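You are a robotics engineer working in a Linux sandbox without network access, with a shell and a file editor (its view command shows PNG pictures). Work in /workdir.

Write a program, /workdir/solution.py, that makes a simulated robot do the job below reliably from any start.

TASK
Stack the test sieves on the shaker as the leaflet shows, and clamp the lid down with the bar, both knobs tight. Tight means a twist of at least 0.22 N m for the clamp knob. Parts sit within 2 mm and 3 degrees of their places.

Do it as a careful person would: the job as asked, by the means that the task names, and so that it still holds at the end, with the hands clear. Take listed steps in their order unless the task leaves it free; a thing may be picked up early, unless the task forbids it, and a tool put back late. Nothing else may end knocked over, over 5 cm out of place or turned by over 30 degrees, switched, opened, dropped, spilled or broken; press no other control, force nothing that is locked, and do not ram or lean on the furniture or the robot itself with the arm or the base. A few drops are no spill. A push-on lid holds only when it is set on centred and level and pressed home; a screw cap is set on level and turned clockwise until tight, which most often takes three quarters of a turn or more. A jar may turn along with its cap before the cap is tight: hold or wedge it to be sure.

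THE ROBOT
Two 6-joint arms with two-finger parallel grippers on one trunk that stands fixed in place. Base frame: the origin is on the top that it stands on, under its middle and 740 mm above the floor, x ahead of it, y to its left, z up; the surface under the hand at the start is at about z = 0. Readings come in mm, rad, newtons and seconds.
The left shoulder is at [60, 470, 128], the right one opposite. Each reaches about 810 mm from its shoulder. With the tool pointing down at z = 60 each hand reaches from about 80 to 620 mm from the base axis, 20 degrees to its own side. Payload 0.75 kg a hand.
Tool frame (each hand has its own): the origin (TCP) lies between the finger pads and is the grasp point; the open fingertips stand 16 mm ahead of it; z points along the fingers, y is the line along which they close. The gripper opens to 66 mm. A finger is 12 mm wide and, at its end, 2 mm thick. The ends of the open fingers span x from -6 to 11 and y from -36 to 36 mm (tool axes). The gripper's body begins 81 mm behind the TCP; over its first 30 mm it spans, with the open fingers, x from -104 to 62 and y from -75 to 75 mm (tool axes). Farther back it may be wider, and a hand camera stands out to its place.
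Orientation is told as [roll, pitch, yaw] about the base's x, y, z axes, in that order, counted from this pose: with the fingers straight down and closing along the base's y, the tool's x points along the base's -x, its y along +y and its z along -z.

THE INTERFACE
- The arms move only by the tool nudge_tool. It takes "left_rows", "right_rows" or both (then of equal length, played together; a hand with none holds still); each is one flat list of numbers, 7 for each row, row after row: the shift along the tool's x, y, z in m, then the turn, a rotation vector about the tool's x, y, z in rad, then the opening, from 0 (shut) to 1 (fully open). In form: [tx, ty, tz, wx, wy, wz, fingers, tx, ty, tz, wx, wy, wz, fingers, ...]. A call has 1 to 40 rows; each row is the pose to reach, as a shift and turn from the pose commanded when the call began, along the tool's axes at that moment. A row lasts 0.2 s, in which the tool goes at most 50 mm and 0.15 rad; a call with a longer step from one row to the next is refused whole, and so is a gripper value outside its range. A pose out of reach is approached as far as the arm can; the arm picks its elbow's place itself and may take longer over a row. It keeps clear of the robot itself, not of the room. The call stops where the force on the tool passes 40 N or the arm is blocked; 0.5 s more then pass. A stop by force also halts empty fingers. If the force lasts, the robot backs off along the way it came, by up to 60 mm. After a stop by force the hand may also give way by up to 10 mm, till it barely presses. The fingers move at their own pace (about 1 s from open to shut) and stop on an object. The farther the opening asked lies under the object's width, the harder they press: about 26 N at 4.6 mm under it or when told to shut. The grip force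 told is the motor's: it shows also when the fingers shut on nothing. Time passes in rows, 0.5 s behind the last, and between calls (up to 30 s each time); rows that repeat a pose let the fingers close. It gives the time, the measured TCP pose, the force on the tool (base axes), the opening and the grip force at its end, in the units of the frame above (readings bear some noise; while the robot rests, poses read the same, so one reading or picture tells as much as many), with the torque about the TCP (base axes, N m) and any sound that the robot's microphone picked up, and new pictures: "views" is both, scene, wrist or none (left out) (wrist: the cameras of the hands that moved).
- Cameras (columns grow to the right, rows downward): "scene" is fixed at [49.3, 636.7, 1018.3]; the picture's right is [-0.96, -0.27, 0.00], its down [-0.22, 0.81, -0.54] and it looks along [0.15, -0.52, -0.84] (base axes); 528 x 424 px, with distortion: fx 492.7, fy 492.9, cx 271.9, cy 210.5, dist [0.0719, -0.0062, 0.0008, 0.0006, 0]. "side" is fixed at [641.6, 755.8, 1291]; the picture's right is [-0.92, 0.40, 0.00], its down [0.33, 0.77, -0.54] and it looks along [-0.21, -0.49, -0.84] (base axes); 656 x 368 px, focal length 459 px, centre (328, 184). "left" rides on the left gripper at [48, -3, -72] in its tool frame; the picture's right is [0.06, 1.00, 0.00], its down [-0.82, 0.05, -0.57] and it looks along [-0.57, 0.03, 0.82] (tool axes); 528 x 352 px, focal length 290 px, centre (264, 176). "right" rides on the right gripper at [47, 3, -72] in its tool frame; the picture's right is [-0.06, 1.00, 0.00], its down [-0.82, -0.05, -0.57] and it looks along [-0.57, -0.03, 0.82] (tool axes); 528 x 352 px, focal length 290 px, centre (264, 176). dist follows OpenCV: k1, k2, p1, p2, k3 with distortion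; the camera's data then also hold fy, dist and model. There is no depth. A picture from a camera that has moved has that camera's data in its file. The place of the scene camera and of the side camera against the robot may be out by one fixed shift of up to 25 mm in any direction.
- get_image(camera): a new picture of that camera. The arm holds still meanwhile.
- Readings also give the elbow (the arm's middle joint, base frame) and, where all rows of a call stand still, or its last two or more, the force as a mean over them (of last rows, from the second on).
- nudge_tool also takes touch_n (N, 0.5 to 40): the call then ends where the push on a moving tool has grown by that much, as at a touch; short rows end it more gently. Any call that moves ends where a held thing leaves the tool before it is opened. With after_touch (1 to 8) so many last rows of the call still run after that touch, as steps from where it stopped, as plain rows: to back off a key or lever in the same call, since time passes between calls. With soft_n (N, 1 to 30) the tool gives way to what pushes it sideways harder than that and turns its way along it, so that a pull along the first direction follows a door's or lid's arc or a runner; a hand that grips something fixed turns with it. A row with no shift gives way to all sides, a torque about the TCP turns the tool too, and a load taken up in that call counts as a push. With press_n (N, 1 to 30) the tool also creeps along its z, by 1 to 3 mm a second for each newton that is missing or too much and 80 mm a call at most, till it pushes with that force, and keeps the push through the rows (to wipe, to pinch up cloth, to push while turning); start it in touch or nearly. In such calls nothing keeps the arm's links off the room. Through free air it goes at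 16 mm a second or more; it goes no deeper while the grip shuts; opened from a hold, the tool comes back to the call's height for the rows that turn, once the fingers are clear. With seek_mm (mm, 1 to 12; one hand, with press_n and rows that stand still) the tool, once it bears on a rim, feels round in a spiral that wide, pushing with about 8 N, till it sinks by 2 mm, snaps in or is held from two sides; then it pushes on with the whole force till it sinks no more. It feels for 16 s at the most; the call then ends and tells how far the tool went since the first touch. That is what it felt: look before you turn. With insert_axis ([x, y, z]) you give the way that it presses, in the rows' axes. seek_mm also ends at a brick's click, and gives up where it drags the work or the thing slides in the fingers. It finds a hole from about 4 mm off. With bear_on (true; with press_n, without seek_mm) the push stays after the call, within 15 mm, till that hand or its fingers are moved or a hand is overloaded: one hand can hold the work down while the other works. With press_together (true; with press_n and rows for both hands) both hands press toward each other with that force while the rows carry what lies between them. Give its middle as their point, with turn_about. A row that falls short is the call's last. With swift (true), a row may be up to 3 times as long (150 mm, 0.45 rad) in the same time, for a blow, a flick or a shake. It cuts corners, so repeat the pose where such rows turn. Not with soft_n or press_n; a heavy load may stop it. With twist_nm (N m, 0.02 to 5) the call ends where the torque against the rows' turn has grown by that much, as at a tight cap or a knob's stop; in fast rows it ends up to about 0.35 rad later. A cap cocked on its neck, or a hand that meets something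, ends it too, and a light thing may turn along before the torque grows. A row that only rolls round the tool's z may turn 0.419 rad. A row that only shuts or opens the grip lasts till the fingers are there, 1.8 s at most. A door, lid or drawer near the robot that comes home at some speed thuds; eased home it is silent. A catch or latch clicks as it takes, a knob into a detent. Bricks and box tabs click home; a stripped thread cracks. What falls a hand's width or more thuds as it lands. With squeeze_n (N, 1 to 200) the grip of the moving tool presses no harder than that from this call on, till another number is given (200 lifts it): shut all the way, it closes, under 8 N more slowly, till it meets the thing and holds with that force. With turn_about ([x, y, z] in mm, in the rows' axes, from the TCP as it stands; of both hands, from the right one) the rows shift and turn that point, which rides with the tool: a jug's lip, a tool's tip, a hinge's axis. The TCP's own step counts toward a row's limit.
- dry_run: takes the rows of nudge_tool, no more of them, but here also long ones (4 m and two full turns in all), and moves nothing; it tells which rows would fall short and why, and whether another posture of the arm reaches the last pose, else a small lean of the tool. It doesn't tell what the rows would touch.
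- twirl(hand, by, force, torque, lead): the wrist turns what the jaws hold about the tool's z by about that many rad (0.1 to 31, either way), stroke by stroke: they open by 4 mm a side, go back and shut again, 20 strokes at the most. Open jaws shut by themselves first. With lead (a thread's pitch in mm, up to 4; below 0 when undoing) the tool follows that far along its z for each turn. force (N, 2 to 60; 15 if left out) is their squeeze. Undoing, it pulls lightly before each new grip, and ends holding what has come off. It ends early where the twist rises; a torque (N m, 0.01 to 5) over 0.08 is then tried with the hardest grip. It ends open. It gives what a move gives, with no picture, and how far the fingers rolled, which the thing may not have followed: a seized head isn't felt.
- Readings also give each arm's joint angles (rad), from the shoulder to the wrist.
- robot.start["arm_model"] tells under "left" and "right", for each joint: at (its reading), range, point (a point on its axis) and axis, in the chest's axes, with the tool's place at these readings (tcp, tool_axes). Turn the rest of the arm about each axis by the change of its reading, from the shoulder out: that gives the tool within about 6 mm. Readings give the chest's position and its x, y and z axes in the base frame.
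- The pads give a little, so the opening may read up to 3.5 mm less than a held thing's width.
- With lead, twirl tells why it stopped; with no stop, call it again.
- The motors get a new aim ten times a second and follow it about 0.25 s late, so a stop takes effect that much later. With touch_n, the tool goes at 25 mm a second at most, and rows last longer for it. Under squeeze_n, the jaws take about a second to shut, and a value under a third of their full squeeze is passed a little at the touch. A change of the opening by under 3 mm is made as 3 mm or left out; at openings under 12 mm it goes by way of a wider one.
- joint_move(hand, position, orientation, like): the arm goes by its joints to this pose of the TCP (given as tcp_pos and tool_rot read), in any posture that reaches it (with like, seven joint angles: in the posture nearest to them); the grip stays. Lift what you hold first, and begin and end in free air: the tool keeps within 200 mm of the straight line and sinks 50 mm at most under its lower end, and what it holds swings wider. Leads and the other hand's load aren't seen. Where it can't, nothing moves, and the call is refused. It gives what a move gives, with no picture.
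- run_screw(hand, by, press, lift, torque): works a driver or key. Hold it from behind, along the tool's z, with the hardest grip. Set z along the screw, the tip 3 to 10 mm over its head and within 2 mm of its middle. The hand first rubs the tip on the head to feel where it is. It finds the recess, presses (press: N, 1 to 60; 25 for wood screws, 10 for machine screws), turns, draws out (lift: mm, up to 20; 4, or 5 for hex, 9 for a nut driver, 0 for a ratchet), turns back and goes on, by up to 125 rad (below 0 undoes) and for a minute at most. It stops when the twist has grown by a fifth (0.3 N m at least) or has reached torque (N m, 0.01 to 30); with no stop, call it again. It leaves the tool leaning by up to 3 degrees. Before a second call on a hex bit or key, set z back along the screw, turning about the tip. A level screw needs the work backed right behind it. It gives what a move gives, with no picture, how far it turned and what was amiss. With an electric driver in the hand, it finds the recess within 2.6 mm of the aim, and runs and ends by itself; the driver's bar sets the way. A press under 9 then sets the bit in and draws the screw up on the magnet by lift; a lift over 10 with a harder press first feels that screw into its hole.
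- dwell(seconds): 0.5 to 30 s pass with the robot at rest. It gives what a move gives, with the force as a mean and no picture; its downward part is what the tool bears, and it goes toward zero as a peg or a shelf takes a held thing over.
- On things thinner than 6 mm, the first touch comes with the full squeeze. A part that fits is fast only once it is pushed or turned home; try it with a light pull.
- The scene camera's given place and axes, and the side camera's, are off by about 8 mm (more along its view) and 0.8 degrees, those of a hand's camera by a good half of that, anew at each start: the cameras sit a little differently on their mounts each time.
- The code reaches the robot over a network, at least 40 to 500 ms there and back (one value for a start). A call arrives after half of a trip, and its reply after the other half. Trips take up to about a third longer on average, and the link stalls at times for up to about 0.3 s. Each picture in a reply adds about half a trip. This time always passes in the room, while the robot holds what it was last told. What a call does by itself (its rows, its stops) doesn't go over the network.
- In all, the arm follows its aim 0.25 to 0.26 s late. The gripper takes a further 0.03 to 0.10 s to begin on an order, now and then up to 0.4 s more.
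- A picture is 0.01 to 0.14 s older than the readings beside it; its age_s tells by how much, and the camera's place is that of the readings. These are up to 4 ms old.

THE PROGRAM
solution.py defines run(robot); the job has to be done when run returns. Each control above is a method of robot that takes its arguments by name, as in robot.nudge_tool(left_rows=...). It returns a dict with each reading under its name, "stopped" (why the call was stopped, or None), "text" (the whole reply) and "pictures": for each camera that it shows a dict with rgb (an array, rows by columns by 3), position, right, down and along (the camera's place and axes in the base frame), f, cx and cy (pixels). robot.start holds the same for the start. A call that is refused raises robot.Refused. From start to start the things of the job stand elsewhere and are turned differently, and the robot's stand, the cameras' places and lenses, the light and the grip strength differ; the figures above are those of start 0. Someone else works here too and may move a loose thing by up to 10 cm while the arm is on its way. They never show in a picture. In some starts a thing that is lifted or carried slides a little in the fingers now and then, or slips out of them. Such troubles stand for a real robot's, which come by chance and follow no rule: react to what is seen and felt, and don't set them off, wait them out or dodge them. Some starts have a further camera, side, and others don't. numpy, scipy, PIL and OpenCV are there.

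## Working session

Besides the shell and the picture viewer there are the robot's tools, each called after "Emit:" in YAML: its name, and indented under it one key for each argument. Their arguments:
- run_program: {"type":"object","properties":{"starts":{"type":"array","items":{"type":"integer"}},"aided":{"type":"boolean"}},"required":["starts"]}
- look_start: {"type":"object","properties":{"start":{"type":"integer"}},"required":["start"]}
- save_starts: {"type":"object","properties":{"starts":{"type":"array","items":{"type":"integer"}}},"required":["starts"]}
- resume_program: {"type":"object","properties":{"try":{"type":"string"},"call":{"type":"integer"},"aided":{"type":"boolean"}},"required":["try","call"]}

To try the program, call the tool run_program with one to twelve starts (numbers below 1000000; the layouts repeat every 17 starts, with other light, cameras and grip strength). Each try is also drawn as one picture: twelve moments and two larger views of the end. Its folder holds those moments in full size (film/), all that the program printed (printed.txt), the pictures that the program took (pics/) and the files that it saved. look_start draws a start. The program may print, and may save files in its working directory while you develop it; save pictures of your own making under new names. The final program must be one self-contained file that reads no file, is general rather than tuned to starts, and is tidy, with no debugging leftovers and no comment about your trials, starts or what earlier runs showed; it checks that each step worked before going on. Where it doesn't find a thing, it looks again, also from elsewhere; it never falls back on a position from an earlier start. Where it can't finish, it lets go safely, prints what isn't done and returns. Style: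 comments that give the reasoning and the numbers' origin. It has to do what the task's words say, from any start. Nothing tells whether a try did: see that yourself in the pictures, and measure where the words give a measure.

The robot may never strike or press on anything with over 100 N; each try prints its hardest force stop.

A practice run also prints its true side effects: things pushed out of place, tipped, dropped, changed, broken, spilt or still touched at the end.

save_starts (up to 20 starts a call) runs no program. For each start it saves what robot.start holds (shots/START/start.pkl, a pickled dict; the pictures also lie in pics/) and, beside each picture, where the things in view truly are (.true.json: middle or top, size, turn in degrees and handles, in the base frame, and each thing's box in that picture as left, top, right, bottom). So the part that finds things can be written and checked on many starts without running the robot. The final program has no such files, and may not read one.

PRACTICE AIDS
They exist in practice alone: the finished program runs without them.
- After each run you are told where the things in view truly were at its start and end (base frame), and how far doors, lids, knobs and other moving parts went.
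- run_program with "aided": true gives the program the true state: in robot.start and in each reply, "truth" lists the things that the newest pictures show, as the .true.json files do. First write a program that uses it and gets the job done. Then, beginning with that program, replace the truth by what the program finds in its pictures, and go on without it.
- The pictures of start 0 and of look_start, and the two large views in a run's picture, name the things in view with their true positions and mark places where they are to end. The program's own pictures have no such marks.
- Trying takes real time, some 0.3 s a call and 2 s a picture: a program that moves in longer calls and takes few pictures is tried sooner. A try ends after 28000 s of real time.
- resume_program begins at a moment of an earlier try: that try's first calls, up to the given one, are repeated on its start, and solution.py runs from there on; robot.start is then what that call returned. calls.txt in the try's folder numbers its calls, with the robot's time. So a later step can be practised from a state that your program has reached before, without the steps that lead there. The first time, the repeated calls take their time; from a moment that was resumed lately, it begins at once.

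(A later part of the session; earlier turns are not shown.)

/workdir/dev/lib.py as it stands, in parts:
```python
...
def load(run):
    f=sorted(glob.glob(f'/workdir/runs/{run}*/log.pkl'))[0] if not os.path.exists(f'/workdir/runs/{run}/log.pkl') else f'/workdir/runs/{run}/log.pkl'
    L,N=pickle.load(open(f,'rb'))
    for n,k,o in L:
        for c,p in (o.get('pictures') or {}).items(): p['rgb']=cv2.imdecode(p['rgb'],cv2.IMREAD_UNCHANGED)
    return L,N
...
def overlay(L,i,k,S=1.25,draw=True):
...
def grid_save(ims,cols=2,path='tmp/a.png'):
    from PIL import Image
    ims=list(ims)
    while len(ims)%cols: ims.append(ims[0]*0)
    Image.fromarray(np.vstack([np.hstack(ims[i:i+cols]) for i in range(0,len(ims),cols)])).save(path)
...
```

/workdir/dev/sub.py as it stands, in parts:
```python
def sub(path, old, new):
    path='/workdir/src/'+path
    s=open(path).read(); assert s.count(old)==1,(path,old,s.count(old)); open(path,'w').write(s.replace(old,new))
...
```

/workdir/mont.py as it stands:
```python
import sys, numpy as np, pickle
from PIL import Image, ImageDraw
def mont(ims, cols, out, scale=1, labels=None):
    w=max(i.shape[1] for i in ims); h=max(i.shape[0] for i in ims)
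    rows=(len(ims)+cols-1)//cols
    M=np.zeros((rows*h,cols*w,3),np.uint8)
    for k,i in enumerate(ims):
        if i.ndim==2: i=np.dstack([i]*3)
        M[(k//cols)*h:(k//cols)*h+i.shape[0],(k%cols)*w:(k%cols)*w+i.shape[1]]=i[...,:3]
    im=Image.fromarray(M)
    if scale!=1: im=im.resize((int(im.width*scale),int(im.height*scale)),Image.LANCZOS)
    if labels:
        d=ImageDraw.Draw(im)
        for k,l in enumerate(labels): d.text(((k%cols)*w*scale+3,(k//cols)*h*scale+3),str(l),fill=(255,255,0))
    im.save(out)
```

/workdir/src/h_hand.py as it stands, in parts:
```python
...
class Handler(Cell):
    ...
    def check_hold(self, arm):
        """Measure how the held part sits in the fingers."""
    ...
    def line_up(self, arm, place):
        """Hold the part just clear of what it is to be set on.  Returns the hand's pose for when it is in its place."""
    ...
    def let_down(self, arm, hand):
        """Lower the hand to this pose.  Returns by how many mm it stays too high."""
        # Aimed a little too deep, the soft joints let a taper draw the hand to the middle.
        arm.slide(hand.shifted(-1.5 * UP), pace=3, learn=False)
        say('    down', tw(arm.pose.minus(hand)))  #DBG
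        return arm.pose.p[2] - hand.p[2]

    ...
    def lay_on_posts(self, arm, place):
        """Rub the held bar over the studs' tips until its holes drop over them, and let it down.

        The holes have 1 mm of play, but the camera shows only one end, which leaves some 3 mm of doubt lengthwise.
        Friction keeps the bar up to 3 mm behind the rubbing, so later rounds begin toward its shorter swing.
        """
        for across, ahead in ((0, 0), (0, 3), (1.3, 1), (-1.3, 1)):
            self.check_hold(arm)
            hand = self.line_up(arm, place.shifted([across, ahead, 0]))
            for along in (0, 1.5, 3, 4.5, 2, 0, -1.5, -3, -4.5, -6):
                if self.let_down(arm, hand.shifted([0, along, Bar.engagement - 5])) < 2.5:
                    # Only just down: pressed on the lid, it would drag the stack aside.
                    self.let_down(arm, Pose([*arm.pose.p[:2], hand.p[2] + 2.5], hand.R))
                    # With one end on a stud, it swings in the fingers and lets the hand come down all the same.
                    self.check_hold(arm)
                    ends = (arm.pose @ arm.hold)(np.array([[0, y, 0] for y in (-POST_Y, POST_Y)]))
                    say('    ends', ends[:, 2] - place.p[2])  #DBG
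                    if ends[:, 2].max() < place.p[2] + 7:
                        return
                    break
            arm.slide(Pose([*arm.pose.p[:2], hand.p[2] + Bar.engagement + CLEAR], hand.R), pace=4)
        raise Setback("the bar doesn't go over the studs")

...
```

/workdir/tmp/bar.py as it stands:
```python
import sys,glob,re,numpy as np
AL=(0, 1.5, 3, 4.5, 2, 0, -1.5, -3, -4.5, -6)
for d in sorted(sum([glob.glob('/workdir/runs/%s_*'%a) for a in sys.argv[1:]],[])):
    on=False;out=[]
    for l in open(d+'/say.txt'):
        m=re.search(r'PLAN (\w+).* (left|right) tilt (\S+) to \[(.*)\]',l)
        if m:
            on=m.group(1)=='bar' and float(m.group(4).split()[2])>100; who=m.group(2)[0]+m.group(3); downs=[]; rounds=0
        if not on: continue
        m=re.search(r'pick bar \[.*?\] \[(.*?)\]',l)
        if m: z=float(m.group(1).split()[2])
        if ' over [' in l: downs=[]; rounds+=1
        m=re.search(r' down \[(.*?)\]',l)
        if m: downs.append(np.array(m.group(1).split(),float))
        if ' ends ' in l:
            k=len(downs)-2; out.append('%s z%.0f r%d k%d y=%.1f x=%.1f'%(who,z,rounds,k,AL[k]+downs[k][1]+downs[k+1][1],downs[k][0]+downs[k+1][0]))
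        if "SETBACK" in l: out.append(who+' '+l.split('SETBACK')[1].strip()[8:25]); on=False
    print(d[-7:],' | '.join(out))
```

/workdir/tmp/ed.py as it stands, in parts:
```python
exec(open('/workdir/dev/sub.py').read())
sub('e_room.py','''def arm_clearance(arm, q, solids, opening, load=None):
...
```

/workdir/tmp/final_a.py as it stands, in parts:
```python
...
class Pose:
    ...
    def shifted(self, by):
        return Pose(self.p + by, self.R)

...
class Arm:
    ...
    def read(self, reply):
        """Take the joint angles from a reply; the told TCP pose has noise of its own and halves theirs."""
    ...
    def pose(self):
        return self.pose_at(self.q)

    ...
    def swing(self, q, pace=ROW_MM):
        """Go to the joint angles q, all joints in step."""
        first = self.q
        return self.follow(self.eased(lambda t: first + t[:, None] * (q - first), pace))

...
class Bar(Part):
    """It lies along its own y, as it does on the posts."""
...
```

```bash
cd /workdir && for d in 063_start112 063_start118 061_start108 061_start111 053_start88 063_start101; do echo $d; awk '/PLAN bar/{on=1} on{print} /inspect bar/{on=0}' runs/$d/say.txt | grep -v "share.*iv\|route\|bring" | cut -c1-130 | tail -17 | grep -v "down\|width\|ends"; done; cat dev/lib.py
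```

```text
063_start112
[437]   inspect bar [-0.18  0.97  0.18  0.21  0.74 -0.47] share 1.0 scores 88.66 88.07
[437] PLAN bar 24.12 24.12 left tilt 0 to [  0.   0. 208.]
[442]   pick bar [-0.15  0.63 -1.74  0.8   1.41 -0.54] [ -50.15 -174.37   -1.74]
[445]    at [ 0.39  1.14 -4.38  0.49 -0.01  0.31]
[446]   pick bar [ 0.19  0.11  0.15 -0.25 -0.45  0.05] [ -49.96 -174.26   -1.58]
[449]    at [-0.33 -0.88 -0.41 -0.26 -0.02  0.  ]
[452]   hold  [75. 75.] w 29.2 [-0.02 -0.04 -0.32  0.05 -0.36 -0.02] share 0.99
[457]   hold  [78. 78.] w 29.2 [ 0.25  0.05 -0.13 -0.05 -0.07 -0.02] share 0.99
[458]     over [ 0.03 -0.02 24.96 -0.14 -0.06  0.22]
[463]   hold  [75. 75.] w 29.2 [ 0.36  0.01 -0.08 -0.05 -0.05 -0.01] share 0.94
[466]   inspect bar [-0.8   2.58 -0.94 -0.45  0.48 -0.19] share 0.93 scores 86.89 83.86
063_start118
[374]   inspect bar [0.72 0.84 1.01 0.31 0.81 0.04] share 1.0 scores 92.18 89.23
[374] PLAN bar 24.1 24.1 left tilt 0 to [  0.   0. 208.]
[379]   pick bar [ 2.33 -1.14 -0.35  0.79  1.79  0.08] [ -47.67 -176.14   -0.35]
[380]    at [-0.11 -0.62  0.78  0.07  0.07  0.03]
[381]   pick bar [-0.48  0.3   2.07 -0.24 -0.86 -0.04] [ -48.15 -175.84    1.72]
[383]    at [ 0.66 -0.69  2.4  -0.21  0.07  0.1 ]
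[386]   hold  [75. 75.] w 29.4 [ 0.03 -0.22  0.75  0.03 -0.1  -0.01] share 0.99
[391]   hold  [75. 75.] w 29.4 [ 0.29  0.05 -0.11 -0.09 -0.06 -0.03] share 0.99
[392]     over [-0.03 -0.26 24.76  0.07  0.04  0.19]
[396]   hold  [69. 72.] w 29.4 [ 0.45 -0.    0.02 -0.06  0.44 -0.01] share 0.93
[399]   inspect bar [-0.65  1.33  0.44 -0.54  0.57  0.1 ] share 0.94 scores 84.99 81.99
061_start108
[356] PLAN bar 23.59 23.59 left tilt 0 to [  0.   0. 208.]
[361]   pick bar [-1.14 -1.57  0.22  1.08  1.82  0.11] [ -51.14 -176.57    0.22]
[364]    at [-0.87  1.18  0.83  0.35  0.21 -0.11]
[365]   pick bar [-0.03  0.23  0.28 -0.51 -0.68  0.07] [ -51.17 -176.34    0.5 ]
[368]    at [-0.05  1.52  0.22  0.38  0.03 -0.09]
[371]   hold  [74. 75.] w 29.6 [ 0.2  -0.16 -0.38 -0.07  0.03  0.02] share 0.96
[376]   hold  [71. 73.] w 29.6 [ 0.55  0.08 -0.13 -0.11 -0.11 -0.05] share 0.96
[377]     over [ 0.48 -0.01 24.21 -0.01 -0.04  0.18]
[383]   hold  [72. 76.] w 29.6 [ 0.54 -0.   -0.12 -0.08  0.01 -0.18] share 0.94
[386]   inspect bar [-0.68  2.19 -0.16 -0.32  0.57  0.15] share 0.96 scores 86.98 83.73
061_start111
[394]   pick bar [ 1.92 -1.97 -1.33  1.29  2.12 -0.23] [ -48.08 -176.97   -1.33]
[396]    at [-0.16 -0.73 -0.7   0.15  0.09  0.15]
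[397]   pick bar [-0.32  0.7   0.67 -0.74 -0.72  0.16] [ -48.4  -176.27   -0.65]
[398]    at [ 0.69 -0.37 -0.49 -0.15  0.06  0.05]
[401]   hold  [73. 73.] w 29.4 [ 0.08 -0.54 -0.89  0.05 -0.29  0.22] share 0.95
[408]   hold  [74. 76.] w 29.4 [ 0.41  0.09 -0.22 -0.03 -0.02 -0.05] share 0.99
[410]     over [ 0.28 -0.02 24.74 -0.01  0.08 -0.18]
[417]   hold  [66. 66.] w 29.4 [ 0.27  0.   -0.18 -0.03 -0.1   0.01] share 0.87
[420]   inspect bar [ 0.12  1.38 -0.11 -0.75  0.82 -0.06] share 0.89 scores 82.81 81.15
053_start88
[355] PLAN bar 24.12 24.12 left tilt 0 to [  0.   0. 208.]
[360]   pick bar [ 0.44 -1.78  0.47  0.55  1.28  0.05] [ -49.56 -176.78    0.47]
[362]    at [-0.02  0.31 -0.27 -0.03  0.14  0.08]
[363]   pick bar [ 0.32 -0.33  0.14 -0.27 -0.35  0.03] [ -49.25 -177.1     0.61]
[366]    at [-0.21 -0.36  0.6   0.07  0.08 -0.12]
[369]   hold  [75. 74.] w 29.2 [ 0.01 -0.08 -0.22 -0.01 -0.06  0.06] share 1.0
[374]   hold  [76. 77.] w 29.2 [ 0.35  0.07 -0.09 -0.07 -0.08 -0.  ] share 1.0
[377]     over [-0.23 -0.31 24.93  0.07 -0.05  0.15]
[383]   hold  [69. 73.] w 29.2 [ 0.4  -0.   -0.1  -0.04  0.14  0.06] share 0.9
[386]   inspect bar [-0.28  2.28  0.27 -0.48  0.35 -0.08] share 0.95 scores 82.73 79.14
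063_start101
[337]     over [-0.86 -0.65 24.63 -0.18  0.16 -0.05]
[341]   inspect bar [ 1.8   0.39  1.02 -0.26 -0.05  0.06] share 1.0 scores 83.31 82.78
[341] PLAN bar 24.1 24.1 left tilt 0 to [  0.   0. 208.]
[346]   pick bar [ 3.17 -0.53  2.41 -0.33 -0.36 -0.  ] [ -46.83 -175.53    2.41]
[349]    at [ 0.08 -0.28  0.59 -0.06  0.07 -0.  ]
[350]   pick bar [ 0.13  0.3  -0.75  0.25  0.44 -0.01] [ -46.69 -175.23    1.67]
[352]    at [ 0.31  0.6  -0.1   0.24  0.06 -0.02]
[355]   hold  [77. 81.] w 29.4 [-0.59 -0.15 -0.08  0.1  -0.64  0.02] share 0.99
[360]   hold  [74. 80.] w 29.4 [-0.5   0.03  0.23  0.05  0.1  -0.05] share 0.91
[363]     over [-0.41 -0.1  25.42  0.03  0.07 -0.04]
[366]   hold  [74. 75.] w 29.4 [-0.39  0.01  0.    0.05 -0.13  0.02] share 0.93
[369]   inspect bar [-0.63  0.27  0.51  0.13  0.14 -0.03] share 0.98 scores 91.19 90.24
import sys,glob,pickle,time,json,os; sys.path.insert(0,'/workdir')
from mont import mont
for _f in sorted(glob.glob('/workdir/src/*.py')): exec(compile(open(_f).read(),_f,'exec'))
np.set_printoptions(precision=2,suppress=True,linewidth=220)
def say(*a): pass
def note(*a,**k): pass
def tw(t): return np.r_[t[:3], np.degrees(t[3:])]
def load(run):
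    f=sorted(glob.glob(f'/workdir/runs/{run}*/log.pkl'))[0] if not os.path.exists(f'/workdir/runs/{run}/log.pkl') else f'/workdir/runs/{run}/log.pkl'
    L,N=pickle.load(open(f,'rb'))
    for n,k,o in L:
        for c,p in (o.get('pictures') or {}).items(): p['rgb']=cv2.imdecode(p['rgb'],cv2.IMREAD_UNCHANGED)
    return L,N
class Rb:
    def __init__(s,start): s.start=start
NAMES=['pan','purple','yellow','blue','red','green','orange','lid','bar','knob','knob']
def dataset(run):
    """cell with final calibrations, all views, truth in shaker frame (approx)"""
    L,N=load(run); c=Cell(Rb(L[0][2])); views=[]; truth={}
    for a in c.arms:
        a.calibration=[k['c'] for t,i,k in N if t=='cal' and k['name']==a.name][-1]; a.sightings=[0]*5
    for i,(n,k,o) in enumerate(L):
        if 'left_tcp_pos' in o:
            for a in c.arms: a.read(o)
        for a in c.arms:
            if i and a.name in o.get('pictures',{}):
                v=View(a,o['pictures'][a.name]); v.rgb=o['pictures'][a.name]['rgb']; v.i=i; v.survey=any(t=='survey' and j==i for t,j,_ in N); views.append(v)
        T=o.get('truth') or []
        if len(T)>=len(truth.get('all',[])): truth['all']=T
        for t in T:
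            if t['name'] in('leaflet','bar rest'): truth[t['name']]=t
    mid=-(c.arms[0].base().inverse().p+c.arms[1].base().inverse().p)/2
    truth['shift']=mid*[1,1,0]
    return c,views,truth
RUNS=sorted([os.path.basename(p) for p in glob.glob('/workdir/runs/01[12]_*')],key=lambda s:int(s.split('start')[1]))
VERBOSE=False
import zlib, io
class _U(pickle.Unpickler):
    def persistent_load(s, p): return None if p in ('robot','none') else globals()[p]
def restore(path): return _U(io.BytesIO(zlib.decompress(open(path,'rb').read()))).load()
def part_named(n):
    return Pan(n) if n=='pan' else Lid(n) if n=='lid' else Bar(n) if n=='bar' else Knob(n) if n=='knob' else Sieve(n.split()[0],*SIEVE_PAINTS[n.split()[0]])
def overlay(L,i,k,S=1.25,draw=True):
    pic=L[i][2]['pictures'][k['arm']]; im=cv2.resize(pic['rgb'],None,fx=S,fy=S,interpolation=cv2.INTER_CUBIC)
    if draw and k.get('pose'):
        P=Pose(*k['pose']); C=Pose(*k['cam']); e=part_named(k['part']).edges(P.inverse()(C.p[None])[0],np.linalg.norm(P.p-C.p)<174)
        l=(P(e.points)-C.p)@C.R; uv=(l[:,:2]/l[:,2:]*pic['f']+[pic['cx'],pic['cy']])*S-0.5
        for u,d in zip(uv,l[:,2]):
            if d>5 and np.abs(u).max()<3000: cv2.circle(im,(int(u[0]*16),int(u[1]*16)),16,(255,0,0),-1,cv2.LINE_AA,4)
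    cv2.putText(im,str(i),(5,20),0,0.7,(255,255,0),2)
    return im
def grid_save(ims,cols=2,path='tmp/a.png'):
    from PIL import Image
    ims=list(ims)
    while len(ims)%cols: ims.append(ims[0]*0)
    Image.fromarray(np.vstack([np.hstack(ims[i:i+cols]) for i in range(0,len(ims),cols)])).save(path)
def replay(run):
    """cell from the run's first checkpoint, and a function giving the View of call i"""
    L,N=load(run); d=sorted(glob.glob(f'/workdir/runs/{run}*'))[0]
    c=restore(sorted(glob.glob(d+'/ckpt_*.z'),key=lambda s:int(s.split('_')[-1][:-2]))[0])
    def view(i):
        name=list(L[i][2]['pictures'])[0]; a=c.arms[name=='right']; j=i
        while 'left_tcp_pos' not in L[j][2]: j-=1
        a.read(L[j][2]); v=View(a,L[i][2]['pictures'][name]); v.rgb=L[i][2]['pictures'][name]['rgb']; v.truth=L[i][2].get('truth'); v.i=i; return v
    return c,L,N,view
def draw(v,pts,box=None,S=2,gamma=0.75):
    x0,y0,w,h=box or (0,0,528,352)
    im=cv2.resize(np.uint8(255*(v.rgb[y0:y0+h,x0:x0+w]/255.)**gamma),None,fx=S,fy=S,interpolation=cv2.INTER_CUBIC)
    for u in v.pixels(pts):
        if abs(u).max()<2000: cv2.circle(im,tuple(int(x) for x in ((u-[x0,y0]+.5)*S-.5)*16),14,(255,0,0),-1,16,4)
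    cv2.putText(im,str(v.i),(5,20),0,0.7,(255,255,0),2)
    return im
Arm.shunned=[]
class CloseView(View):
    def __init__(s,r):
        s.rgb=cv2.imdecode(r['png'],cv2.IMREAD_UNCHANGED); s.image=cv2.GaussianBlur(s.rgb.astype('f'),(0,0),0.7); s.f=r['f']; s.centre=r['centre']
        s.free=np.unpackbits(r['free']).reshape(352,528); s.overheads={}; s.i=r['i']; s.cam=Pose(*r['cam']); s.arm=type('A',(),dict(bench_colour=r['bench']))
    camera=property(lambda s:s.cam)
def closeups(kind=None,part=None):
    for f in sorted(glob.glob('/workdir/tmp/close/*.pkl')):
        for r in pickle.load(open(f,'rb')):
            if (not kind or r['kind']==kind) and (not part or any(p in r['part'] for p in part.split())): yield r
def matches(v,part,pose,reach=2):
    camera=v.camera; edges=part.edges(pose.inverse()(camera.p[None])[0],np.linalg.norm(pose.p-camera.p)<174); points=pose(edges.points); uv=v.pixels(points)
    normals=unit(v.pixels(points+0.1*edges.along@pose.R.T)-uv)[:,::-1]*[1,-1]; outward=v.pixels(points+0.1*edges.out@pose.R.T)-uv
    normals*=np.where((normals*outward).sum(1)<0,-1,1)[:,None]; seen=v.sees(uv)
    off,st=v.edges_near(uv[seen],normals[seen],edges.cues[seen],reach,part.likeness(v))
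    return uv[seen],off,st,edges.points[seen]
def show_fit(v,part,pose,S=1.3,gamma=0.7,text=''):
    im=cv2.resize(np.uint8(255*(v.rgb/255.)**gamma),None,fx=S,fy=S,interpolation=cv2.INTER_CUBIC)
    for u,o,s,_ in zip(*matches(v,part,pose)):
        cv2.circle(im,tuple(int(x) for x in ((u+.5)*S-.5)*16),22,(255,255,0) if abs(o)<1 and s>4.3 else (255,0,255) if s>4.3 else (255,0,0),-1,16,4)
    cv2.putText(im,str(v.i)+text,(5,int(345*S)),0,0.6,(255,255,0),2); return im
def hold_fit(r,v=None):
    v=v or CloseView(r); part=part_named(r['part']); hand=Pose(*r['hand']); guess=Pose(*r['guess'])
    A=type('A',(),dict(held=part,pose=hand,hold=hand.inverse()@guess,look=lambda s:v,width=r['width'],name=r['arm']))()
    got=[]; globals()['note']=lambda *a,**k: got.append(k); log=[]; globals()['say']=lambda *a: log.append(a)
    try: Handler.check_hold(None,A)
    except Setback: pass
    return v,part,Pose(*got[0]['pose']),log[-1]
def far(st,i): return CloseView(next(r for r in pickle.load(open(f'/workdir/tmp/far/{st}.pkl','rb')) if r['i']==i))
def crop(v,p,pts=np.zeros((0,3)),w=100,S=2.6,gamma=0.8,text=''):
    u=v.pixels(p); x0,y0=int(np.clip(u[0]-w/2,0,528-w)),int(np.clip(u[1]-w/2,0,352-w)); im=draw(v,pts,(x0,y0,w,w),S,gamma)
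    cv2.putText(im,text,(5,int(w*S)-6),0,0.5,(255,255,0),1); return im
Part.cramped=False
```

```bash
cd /workdir && cat > tmp/bar2.py <<'E'
exec(open('/workdir/dev/lib.py').read())
ims=[]
for run,calls in (('063_start112',(437,442,446,452,457,463,466)),('063_start118',(374,379,381,386,391,396,399))):
    L,N=load(run)
    for i in calls:
        T=[t for t in L[i][2].get('truth') or [] if t['name']=='clamp bar']
        k=[k for t,j,k in N if j==i and t=='fit' and k['part']=='bar']
        print(run,i,[(np.array(t['centre'])-[328,120,6],t['yaw'],t['tilt']) for t in T],[(x['kind'],x['pose'][0]) for x in k])
        if k and i in (442,446,452,457): ims.append(overlay(L,i,k[-1],1.2))
grid_save(ims)
E
python tmp/bar2.py
```

```text
063_start112 437 [(array([ -52., -173.,    0.]), -30.0, 0)] [('inspect', array([ -50.22, -173.99,   -0.12]))]
063_start112 442 [(array([ -52., -173.,    0.]), -30.0, 0)] []
063_start112 446 [(array([ -52., -173.,    0.]), -30.0, 0)] []
063_start112 452 [(array([ -53., -172.,   42.]), -30.0, 0)] [('hold', array([ -50.26, -174.16,   40.66]))]
063_start112 457 [(array([  2.,  -3., 242.]), 90.0, 1)] [('hold', array([  1.5 ,  -0.31, 241.55]))]
063_start112 463 [(array([ -1.,   1., 210.]), 90.0, 1)] [('hold', array([ -0.97,   3.7 , 209.06]))]
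063_start112 466 [(array([ -1.,   1., 208.]), 90.0, 0)] [('inspect', array([ -0.69,   1.24, 207.55]))]
063_start118 374 [(array([ -51., -173.,    0.]), 150.0, 0)] [('inspect', array([ -49.5 , -174.02,    0.49]))]
063_start118 379 [(array([ -51., -173.,    0.]), 150.0, 0)] []
063_start118 381 [(array([ -51., -173.,    0.]), 150.0, 0)] []
063_start118 386 [(array([ -52., -173.,   43.]), 150.0, 0)] [('hold', array([ -49.08, -175.53,   44.42]))]
063_start118 391 [(array([ -1.,  -3., 239.]), -90.0, 1)] [('hold', array([ -0.33,  -0.46, 239.22]))]
063_start118 396 [(array([ -1.,   1., 208.]), -90.0, 0)] [('hold', array([ -0.49,   2.4 , 208.87]))]
063_start118 399 [(array([ -1.,   1., 208.]), -90.0, 0)] [('inspect', array([ -0.57,   0.79, 208.23]))]
```

View /workdir/tmp/a.png

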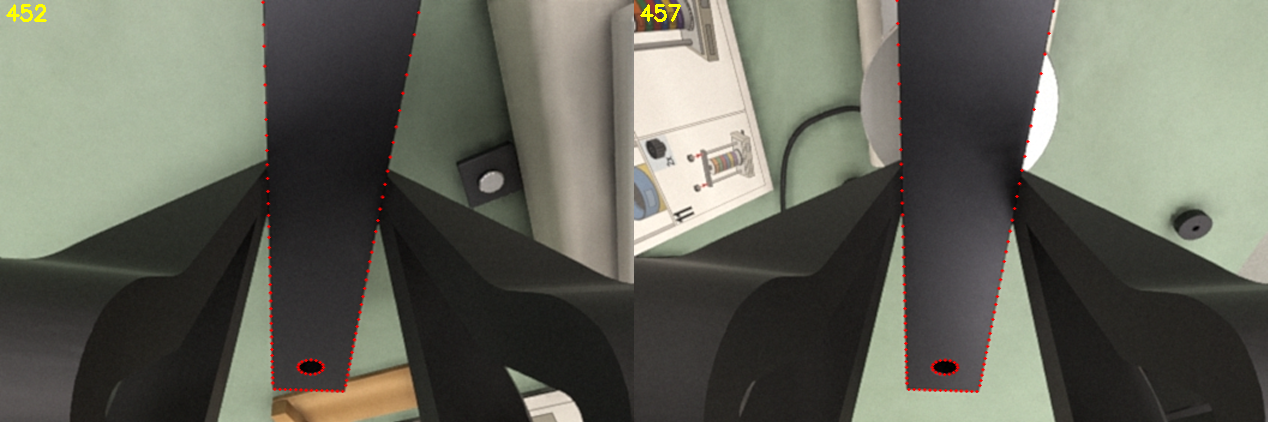

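```bash
cd /workdir && python - <<'E'
exec(open('/workdir/dev/sub.py').read())
sub('h_hand.py','''        The holes have 1 mm of play, but the camera shows only one end, which leaves some 3 mm of doubt lengthwise.
        Friction keeps the bar up to 3 mm behind the rubbing, so later rounds begin toward its shorter swing.
        """
        for across, ahead in ((0, 0), (0, 3), (1.3, 1), (-1.3, 1)):
            self.check_hold(arm)
            hand = self.line_up(arm, place.shifted([across, ahead, 0]))
            for along in (0, 1.5, 3, 4.5, 2, 0, -1.5, -3, -4.5, -6):
                if self.let_down(arm, hand.shifted([0, along, Bar.engagement - 5])) < 2.5:
''','''        The holes have 1 mm of play, but the camera shows only one end, whose distance follows from the bar's width.
        One pixel too thin puts it 3 mm too far that way, and friction keeps it up to 3 mm behind the rubbing.
        """
        endward = -np.sign(arm.pose.R[1, 0])  # the camera looks along the tool's -x
        for across, ahead in ((0, 0), (0, 3), (1.3, 2), (-1.3, 2)):
            self.check_hold(arm)
            hand = self.line_up(arm, place.shifted([across, endward * ahead, 0]))
            for along in (0, 1.5, 3, 4.5, 6, 7.5, 3, 0, -1.5, -3, -4.5, -6):
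                if self.let_down(arm, hand.shifted([0, endward * along, Bar.engagement - 5])) < 2.5:
''')
E
./build.py dev; sed -i 's/^AL=.*/AL=(0, 1.5, 3, 4.5, 6, 7.5, 3, 0, -1.5, -3, -4.5, -6)/; s/AL\[k\]+downs/AL[k]*(1 if who[0]=="l" else -1)+downs/' tmp/bar.py; cat src/e_room.py src/g_cell.py | grep -v '#DBG$'
```

```text
dev 2346 lines


# ---------------------------------------------------------------- keeping clear

class Prism:
    """An upright solid whose footprint is a rectangle grown by a radius."""

    def __init__(self, place, top, radius=0.0, half=(0.0, 0.0), yaw=0.0, low=-1e3):
        self.place, self.half = [float(v) for v in place], half
        self.top, self.radius, self.yaw, self.low = float(top), float(radius), float(yaw), float(low)

    def aside(self, x, y, z):
        x, y = x - self.place[0], y - self.place[1]
        if any(self.half):
            cos, sin = np.cos(self.yaw), np.sin(self.yaw)
            x, y = (np.maximum(np.abs(cos * x + sin * y) - self.half[0], 0),
                    np.maximum(np.abs(cos * y - sin * x) - self.half[1], 0))
        return np.sqrt(x * x + y * y) - self.radius


class Patches:
    """Upright solids whose footprints are the marked cells of the bench's map."""

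    def __init__(self, marked, top):
        self.top, self.low = top, -1e3
        self.distance = cv2.distanceTransform((~marked).astype(np.uint8), cv2.DIST_L2, 5) * MAP_CELL - MAP_CELL / 2

    def aside(self, x, y, z):
        return self.distance[map_index(x), map_index(y)]


class Tent:
    """The leaflet, an A3 card folded into a tent.  Its frame lies at the middle of its front foot, x backward."""

    half_length, depth, top, low = 210.0, 193.0, 265.0, -1e3

    def __init__(self, pose):
        self.back = pose.inverse()

    def aside(self, x, y, z):
        x, y = (self.back.R[k, 0] * x + self.back.R[k, 1] * y + self.back.p[k] for k in (0, 1))
        slope = np.arctan2(self.depth / 2, self.top)
        off_face = (np.abs(x - self.depth / 2) - self.depth / 2) * np.cos(slope) + z * np.sin(slope)
        # The map places its edges to about a centimetre.
        return np.maximum(off_face, np.abs(y) - self.half_length) - 12


MAP_HALF, MAP_CELL = 850.0, 5.0  # the bench's map reaches this far from the shaker each way


def map_index(value):
    return np.rint((np.clip(value, -MAP_HALF, MAP_HALF) + MAP_HALF) / MAP_CELL).astype(int)


def gaps(points, solids):
    """How far each point (..., 3) is from the nearest solid."""
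    x, y, z = np.ascontiguousarray(np.moveaxis(points, -1, 0), np.float32)
    gap = np.full(z.shape, 1e3, np.float32)
    for solid in solids:
        aside, above = solid.aside(x, y, z), np.maximum(z - solid.top, solid.low - z)
        corner = np.sqrt(aside * aside + above * above)
        gap = np.minimum(gap, np.where((aside > 0) & (above > 0), corner, np.maximum(aside, above)))
    return gap


def layer(top):
    """A solid that covers the whole bench up to this height."""
    return Prism((0, 0), top, radius=1e4)


# The hand as balls (x, y, z, radius) in tool axes.  A finger's y counts from its pad outward.
FINGER_BALLS = np.array([[x, radius - 0.5, z, radius] for z, radius, ends in (
    (13, 2.5, (-2, 7)), (3, 4.5, (-2.5, 7)), (-11, 6.5, (-5, 8)), (-25, 9, (-7, 9)), (-39, 11, (-10, 11)),
    (-53, 13.5, (-15, 15)), (-68, 16, (0,))) for x in ends])
BODY_BALLS = np.array([[x, y, -91, 15] for x in (-11, 9) for y in (-63, -42, 42, 63)]  # the fingers' rail
                      + [[x, y, z, 17] for x, z in ((-91, -110), (-68, -121), (-45, -126))  # a housing
                         for y in (-10, 10)]
                      + [[50, 0, -82, 15], [28, 0, -90, 13],  # the hand's camera on its stalk
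                         [-5, 0, -100, 30], [-5, 0, -130, 30], [0, 0, -165, 42], [0, 0, -200, 38]])


def hand_balls(opening):
    finger = FINGER_BALLS + [0, opening / 2, 0, 0]
    return np.vstack([finger, finger * [1, -1, 1, 1], BODY_BALLS])


def arm_balls(arm, q, opening, load=None):
    """Centres and radii of the forearm's and the hand's balls at joint angles (..., 6), and of a load's in the hand."""
    q = np.nan_to_num(q)
    elbow, wrist, tool = arm.chain.links(q + arm.joint_error(q, arm.calibration))
    balls = hand_balls(opening) if load is None else np.vstack([hand_balls(opening), load])
    forearm = elbow[..., None, :] + np.linspace(0, 0.85, 6)[:, None] * (wrist - elbow)[..., None, :]
    return arm.base()(np.concatenate([tool(balls[:, :3]), forearm], -2)), np.r_[balls[:, 3], np.full(6, 40.0)]


def arm_clearance(arm, q, solids, opening):
    """The least gap (mm) between the solids and the arm at joint angles (..., 6)."""
    centres, radii = arm_balls(arm, q, opening)
    return (gaps(centres, solids) - radii).min(-1)


JOINT_SWEEP = np.array([500, 500, 400, 200, 200, 110])  # mm that the hand's farthest corner goes for a radian
MARGINS = (18, 16, 14, 12, 10, 6)  # mm, tried in turn; the first covers how far a fast hand strays from its way


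def find_route(arm, goal, solids, load, margin):
    """Joint-space corners of a way to the joint angles goal that keeps margin (mm) off the solids, or None.

    It is the cheapest way through a cloud of free postures.  Passing close by costs extra; with a load so does
    height, to keep any fall short.
    """
    def gap_to_each(q):
        centres, radii = arm_balls(arm, q, arm.width, load)
        return np.array([(gaps(centres, [solid]) - radii).min(-1) for solid in solids])

    ends = np.array([arm.q, goal])
    end_places, end_gaps = arm.pose_at(ends).p, gap_to_each(ends)
    least_slack = min(0.02, arm.chain.slack(ends).min() - 1e-3)

    def toll(q):
        """What a mm of way costs at each posture; without end where it isn't free."""
        gap, places = gap_to_each(q), arm.pose_at(q).p
        # A solid's margin tapers off toward an end that itself lies closer to it.
        away = np.linalg.norm(places[:, None] - end_places, axis=-1)
        needed = np.minimum(margin, (end_gaps[:, None] - 1 + 0.01 * margin * away).min(-1))
        free = (gap >= needed).all(0) & (arm.chain.slack(q) > least_slack)
        dear = (1 + (MARGINS[0] - gap.min(0)).clip(0) ** 2 / 16) * (1 if load is None else 1 + places[:, 2] / 40)
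        return np.where(free, dear, np.inf)

    def cheapest(nodes, neighbours, halt):
        """The nodes on the best way from the first to the last, each linked to its nearest ones."""
        length = np.linalg.norm((nodes[:, None] - nodes) * JOINT_SWEEP, axis=-1)
        near = length.argsort(1).argsort(1) <= neighbours
        a, b = np.nonzero(np.triu(near | near.T, 1))
        counts = 1 + (length[a, b] / 18).astype(int)
        leg = np.repeat(np.arange(len(a)), counts)
        share = np.concatenate([(np.arange(count) + 0.5) / count for count in counts])[:, None]
        q = nodes[a[leg]] * (1 - share) + nodes[b[leg]] * share
        tolls = np.concatenate([toll(batch) for batch in np.array_split(q, 1 + len(q) // 2000)])
        cost = np.zeros(length.shape)
        cost[a, b] = np.bincount(leg, tolls) / counts * length[a, b] + halt
        before = dijkstra(cost, directed=False, indices=0, return_predecessors=True)[1]
        way = [len(nodes) - 1]
        while before[way[0]] >= 0:
            way.insert(0, before[way[0]])
        return nodes[way] if way[0] == 0 else None

    if load is None and cheapest(ends, 1, 1) is not None:
        return [goal]
    random = np.random.default_rng(int(margin))

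    def cloud(round_these, scatter, count):
        """Free postures scattered round the given ones, some of them nearly as low as the lower end."""
        poses = arm.pose_at(round_these)
        shift = random.normal(size=poses.p.shape) * random.uniform(0.3, 1, (len(poses.p), 1)) * scatter
        low = (end_places[:, 2].min() + 15 - poses.p[:, 2]).clip(-2 * scatter)
        shift[:, 2] = np.where(random.uniform(size=len(low)) < 0.25, low, shift[:, 2])
        q = arm.angles_for(poses.shifted(shift))
        q = q[arm.chain.slack(q) > 0.03]
        return q[np.isfinite(toll(q))][:count]

    def along(way, count):
        leg, share = random.integers(len(way) - 1, size=count), random.uniform(size=(count, 1))
        return way[leg] * (1 - share) + way[leg + 1] * share

    # The tight places are at the ends, so these get clouds of their own, with the hand turned as it is there.
    # Another lies along the long way round: draw in, turn at the waist, and stretch out again.
    drawn_in = np.vstack([ends[0], np.where([1, 0, 0, 0, 0, 1], ends, HOME), ends[1]])
    way = cheapest(np.vstack([ends[0], cloud(ends[[0] * 400], 100, 50), cloud(ends[[1] * 400], 100, 50),
                              cloud(along(ends, 900), 170, 150), cloud(along(drawn_in, 400), 40, 80), ends[1]]), 10, 1)
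    # Straighten it through ever closer clouds.  Each corner is a halt, which is worth 100 mm of way.
    for scatter in (50, 20):
        if way is not None:
            way = cheapest(np.vstack([way[:-1], cloud(along(way, 120), scatter, 24), goal]), 99, 100)
    return None if way is None else list(way[1:])


# ---------------------------------------------------------------- getting about and finding things

SHAKER_SOLIDS = [Prism((0, 0), PLATE_Z, half=BODY_HALF), Prism((0, 0), RING_TOP, RING_OUTER),
                 Prism((0, 0), 8.0, half=(14, 138))]  # the last: the tabs that it is screwed down by
POSTS = [Prism((0, y), STUD_TOP, POST_RADIUS) for y in (-POST_Y, POST_Y)]
UNKNOWN_BENCH = layer(Tent.top + 3)  # before the survey, the tallest thing, the leaflet, may be anywhere
FAR = 670.0  # no hand takes anything farther ahead of the base; beyond it are the wall and its shadows


def combinations(*values):
    return [grid.ravel() for grid in np.meshgrid(*values)]


def poses_facing(arm, target, distances, rolls=(0,)):
    """Hand poses from all round whose camera sees the target just over the fingertips."""
    yaw, pitch, roll, distance = combinations(np.radians(np.arange(-180, 180, 15)), np.radians(np.arange(-40, 36, 15)),
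                                              np.radians(rolls), distances)
    camera = arm.camera_in_hand()
    R = hand_axes(yaw, pitch, roll)
    in_hand = camera.p + distance[:, None] * (camera.R @ unit(np.array([0, -0.2, 1])))
    return Pose(target - np.einsum("nij,nj->ni", R, in_hand), R)


def at_ease(arm, q):
    """Joint angles that leave room for corrections and keep the wrist away from its singular, straight posture."""
    return (arm.chain.slack(q) > 0.06) & (np.abs(np.nan_to_num(q[..., 3])) < 1.3) & (np.nan_to_num(q[..., 4]) > 0.35)


class Cell:
    """The two arms, and what is known about the bench."""

    def __init__(self, robot):
        self.robot = robot
        self.arms = [Arm(robot, "left"), Arm(robot, "right")]
        self.dishes = [Pan("pan")] + [Sieve(name, *paint) for name, paint in SIEVE_PAINTS.items()]
        self.lid, self.bar, self.knobs = Lid("lid"), Bar("bar"), [Knob("knob"), Knob("knob")]
        self.parts = self.dishes + [self.lid, self.bar] + self.knobs
        self.map, self.furniture = BenchMap(), [UNKNOWN_BENCH]

    @property
    def stack_top(self):
        return max([part.pose.p[2] + part.height for part in self.dishes + [self.lid] if part.placed], default=0.0)

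    def other(self, arm):
        return self.arms[arm is self.arms[0]]

    def solids(self, arm, but=()):
        """Everything that this arm has to keep clear of while the other one is parked."""
        mast, hand = arm.base().p, self.other(arm).pose_at(HOME).p
        solids = [Prism(mast, 1e3, 20), Prism(mast, 70, 48), Prism(hand, 1e3, 110, low=hand[2] - 20)]
        for each in self.arms:
            solids += [Prism(each.shoulder, 22, 105), Prism(each.shoulder, 160, 65)]
        return solids + SHAKER_SOLIDS + POSTS + self.furniture + [
            solid for part in self.parts if part.pose and part not in but for solid in part.solids()]

    def travel(self, arm, q, pace=ROW_MM):
        """Take the arm to these joint angles round whatever is in the way."""
        load = None
        if arm.held:
            load = arm.held.balls()
            load[:, :3] = arm.hold(load[:, :3])
        # Parts get moved about by others, so all of the bench counts as covered with them.
        solids = [solid for solid in self.solids(arm) if solid.top > Dish.height + 3] + [layer(Dish.height)]
        way = next(filter(None, (find_route(arm, q, solids, load, margin) for margin in MARGINS)), None)
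        trouble = next(filter(None, (arm.swing(each, pace) for each in way)), None) if way else "there is no free way"
        if trouble:
            arm.shunned.append(q)
            raise Setback("the %s arm was held up: %s" % (arm.name, trouble))

    def look_from(self, arm, q):
        """A picture from these joint angles or, if the arm is held up, from wherever it has got to."""
        try:
            self.travel(arm, q)
        except Setback as setback:
            print(setback)
        return arm.look()

    def park(self, arm):
        if np.abs(arm.q - HOME)[:5].max() > 0.1:
            self.travel(arm, np.r_[HOME[:5], np.clip(arm.q[5], -1.5, 1.5)])

    def take_turn(self, arm):
        """Only one arm is out over the bench at a time."""
        self.park(self.other(arm))

    # -- the shaker, and with it the arms' calibration

    def first_sight(self, arm):
        """Look across the middle of the bench, from one place after another, until the shaker shows."""
        side = arm.chain.sign
        arm.calibration[BASE][:2] = (-330, 0)  # for now, the middle of what both arms reach
        for x, y, yaw, pitch in ((230, -170, 1.0, -0.17), (330, -220, 1.57, -0.1), (180, -260, 0.7, -0.1),
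                                 (200, -100, 0.6, -0.2), (420, -200, 2.1, -0.1), (200, -60, 1.2, -0.3)):
            view = self.look_from(arm, arm.chain.inverse(Pose([x, y * side, 325], hand_axes(yaw * side, pitch))))
            fit = find_shaker(view, 320, np.radians(np.arange(-90, 90, 10)))
            if fit:
                arm.sightings.append(Sighting(view, fit))
                level = Pose(fit.pose.p * [1, 1, 0], turn(2, fit.pose.yaw()))
                arm.calibration[BASE] = (level.inverse() @ arm.base()).minus(Pose())
                recalibrate(arm)
                return
        raise Failure("the %s hand's camera doesn't find the shaker" % arm.name)

    def calibrate(self, arm, count):
        """Sight the shaker count more times, each from the posture most unlike those before."""
        poses = poses_facing(arm, 90 * UP, (190, 240, 290, 340), (-20, 0, 20))
        tried = [sighting.view.q for sighting in arm.sightings]
        wanted = len(tried) + count
        room = 20 if UNKNOWN_BENCH in self.furniture else 40  # over the tallest thing, there is little reach to spare
        for _ in range(2 * count + 2):
            q = arm.angles_for(poses)
            q = q[at_ease(arm, q)]
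            q = q[arm_clearance(arm, q, self.solids(arm) + [layer(Dish.height)], arm.width) > room]
            if len(arm.sightings) >= wanted or not len(q):
                break
            # The wrist's last joint has the widest range and says least about the rest.
            tried.append(q[np.linalg.norm((q[:, None] - tried) * [2, 2, 1.5, 1, 1.5, 0.5], axis=-1).min(1).argmax()])
            view = self.look_from(arm, tried[-1])
            fit = find_shaker(view, 80, (0, -0.1, 0.1))
            if fit:
                arm.sightings.append(Sighting(view, fit))
                recalibrate(arm)
        if len(arm.sightings) < wanted - 1:
            raise Failure("too few sightings of the shaker to calibrate the %s arm" % arm.name)
        recalibrate(arm, 3)

    # -- the parts on the bench

    def work_area(self, rear):
        """Spots on the bench, 25 mm apart, that lie ahead of the base's x = rear and in reach of an arm."""
        spots = flat_grid((0, 0), 800, 25, 0).reshape(-1, 3)
        x, y, _ = self.arms[0].base().inverse()(spots).T
        out = np.min([np.linalg.norm((spots - arm.shoulder)[:, :2], axis=1) for arm in self.arms], 0)
        return spots[(out > 150) & (out < 660) & (x > rear) & (x < FAR - 50) & (np.abs(y) < 660)]

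    def sweep(self, arm, spots, weights):
        """Yield pictures from above, each from the posture that shows most of the spots' weight, and lower that."""
        waist, out, roll, pitch = combinations(np.arange(-0.5, 1.3, 0.2), (190, 290, 390, 470),
                                               np.radians(np.arange(-135, 181, 45)), np.radians([0, 17, 34]))
        way = arm.chain.sign * waist
        place = arm.chain.shoulder * [1, 1, 0] + np.c_[out * np.cos(way), out * np.sin(way), np.full(len(out), 330)]
        self.take_turn(arm)
        q = arm.chain.inverse(Pose(place, hand_axes(way + roll, pitch)))
        q = q[at_ease(arm, q)]
        q = q[arm_clearance(arm, q, self.solids(arm), FULL_OPENING) > 20]
        view, shows = arm.sightings[0].view, []
        # A spot counts only with a sieve's breadth of free picture round it, and seen from above.
        roomy = cv2.erode(view.free, disc(45))
        for camera in arm.pose_at(q) @ arm.camera_in_hand():
            uv = np.clip(np.rint(view.pixels(spots, camera)).astype(int), 0, np.array(roomy.shape[::-1]) - 1)
            shows.append((roomy[uv[:, 1], uv[:, 0]] > 0) & (unit(camera.p - spots)[:, 2] > 0.75)
                         & ~behind_column(camera.p, spots, (0, 0), 90, max(self.stack_top, 60))
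                         & ~behind_column(camera.p, spots, arm.shoulder[:2], 100, 400))
        shows = np.array(shows)
        while True:
            # Of postures that show about as much, take the nearest.
            best = (shows @ weights * (1 - 0.02 * np.abs(q - arm.q).max(1))).argmax()
            self.take_turn(arm)
            if arm.opening < FULL_OPENING:
                arm.grip(FULL_OPENING)
            weights[shows[best]] *= 0.1
            yield self.look_from(arm, q[best])

    def notice(self, view, wanted=None):
        """Bring what is known of the loose parts up to date with a picture.  Returns those that it shows."""
        shown = []
        for part in self.parts:
            if part.placed or part is view.arm.held:
                continue
            if part.pose:
                fit = part.fit_lying(view, part.pose)
                if part.proven(view, fit):
                    # In passing, a flat view, a glimpse of an edge or a poor fit says less than what is known already.
                    steep = unit(view.camera.p - fit.pose.p)[2] > 0.5
                    if part is wanted or (steep and fit.in_view > 0.5 and fit.share > part.proof[0]):
                        part.pose = fit.pose
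                    shown.append(part)
                    continue
                if view.mean_at(view.tones.bare, part.pose(part.footprint())) > 0.75:
                    part.lose(part.pose)
                elif fit.in_view < 0.6:
                    continue
            others = [solid for solid in self.solids(view.arm, but=[part])
                      if not isinstance(solid, Patches) and solid is not UNKNOWN_BENCH]
            # A fallen part may lie on the shaker, on the stack or against another part, but not inside them.
            fits = [fit for fit in part.fits_in(view, (PLATE_Z, self.stack_top)) if part.proven(view, fit, new=True)
                    and (view.arm.base().inverse() @ fit.pose).p[0] < FAR
                    and gaps(fit.pose(np.array([[0, 0, 12]])), others) > (0 if part.askew else part.radius - 12)]
            if fits:
                part.pose = max(fits, key=lambda fit: fit.share).pose
                shown.append(part)
        self.map.add(view)
        self.map.explain([solid for part in shown for solid in part.solids()], 40)
        return shown

    def survey(self):
        """Calibrate both arms on the shaker, and find the parts and whatever else stands on the bench."""
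        for arm in self.arms:
            arm.swing(HOME)
        for arm in self.arms:
            self.take_turn(arm)
            self.first_sight(arm)
            self.calibrate(arm, 5)
            spots = self.work_area(20)
            own_side = arm.base().inverse()(spots)[:, 1] * arm.chain.sign < 60
            views = list(islice(self.sweep(arm, spots, own_side.astype(float)), 6))
            # Seen from up there, most of any picture is bare bench.
            arm.bench_colour = np.median([np.median(view.image[view.free > 0], 0) for view in views], 0)
            for view in views:
                self.notice(view)
        for part in self.parts:
            if not part.pose:
                self.search(part)
        self.map.explain(SHAKER_SOLIDS, 50)
        # Next to the robot there are only its own feet and the bench's edge.
        self.map.explained |= self.arms[0].base().inverse()(self.map.grid)[..., 0] < 180
        self.furniture = self.map.furniture()
        # Now that the tall things are known, the hands can come down to where they will work.
        for arm in self.arms[::-1]:
            self.take_turn(arm)
            self.calibrate(arm, 4)

    def search(self, part):
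        """Look for a part, first round where it last was, then all over the bench with both arms in turn.

        If that fails, a fair likeness will do: the hand looks at it closely before it grasps.
        """
        spots = self.work_area(-60)  # it may have been pushed as far as the bench's edge
        for strictness in (1.0, 0.8):
            weights = np.ones(len(spots))
            if part.last_seen:
                weights += 300 * bell(spots - part.last_seen.p, 90)
            middle = weights @ spots / weights.sum()
            for arm in 2 * sorted(self.arms, key=lambda arm: np.linalg.norm(arm.shoulder - middle)):
                for view in islice(self.sweep(arm, spots, weights), 4):
                    part.strictness = strictness
                    self.notice(view)
                    part.strictness = 1.0
                    if part.pose:
                        return
        raise Failure("the %s is nowhere to be seen" % part.name)
```

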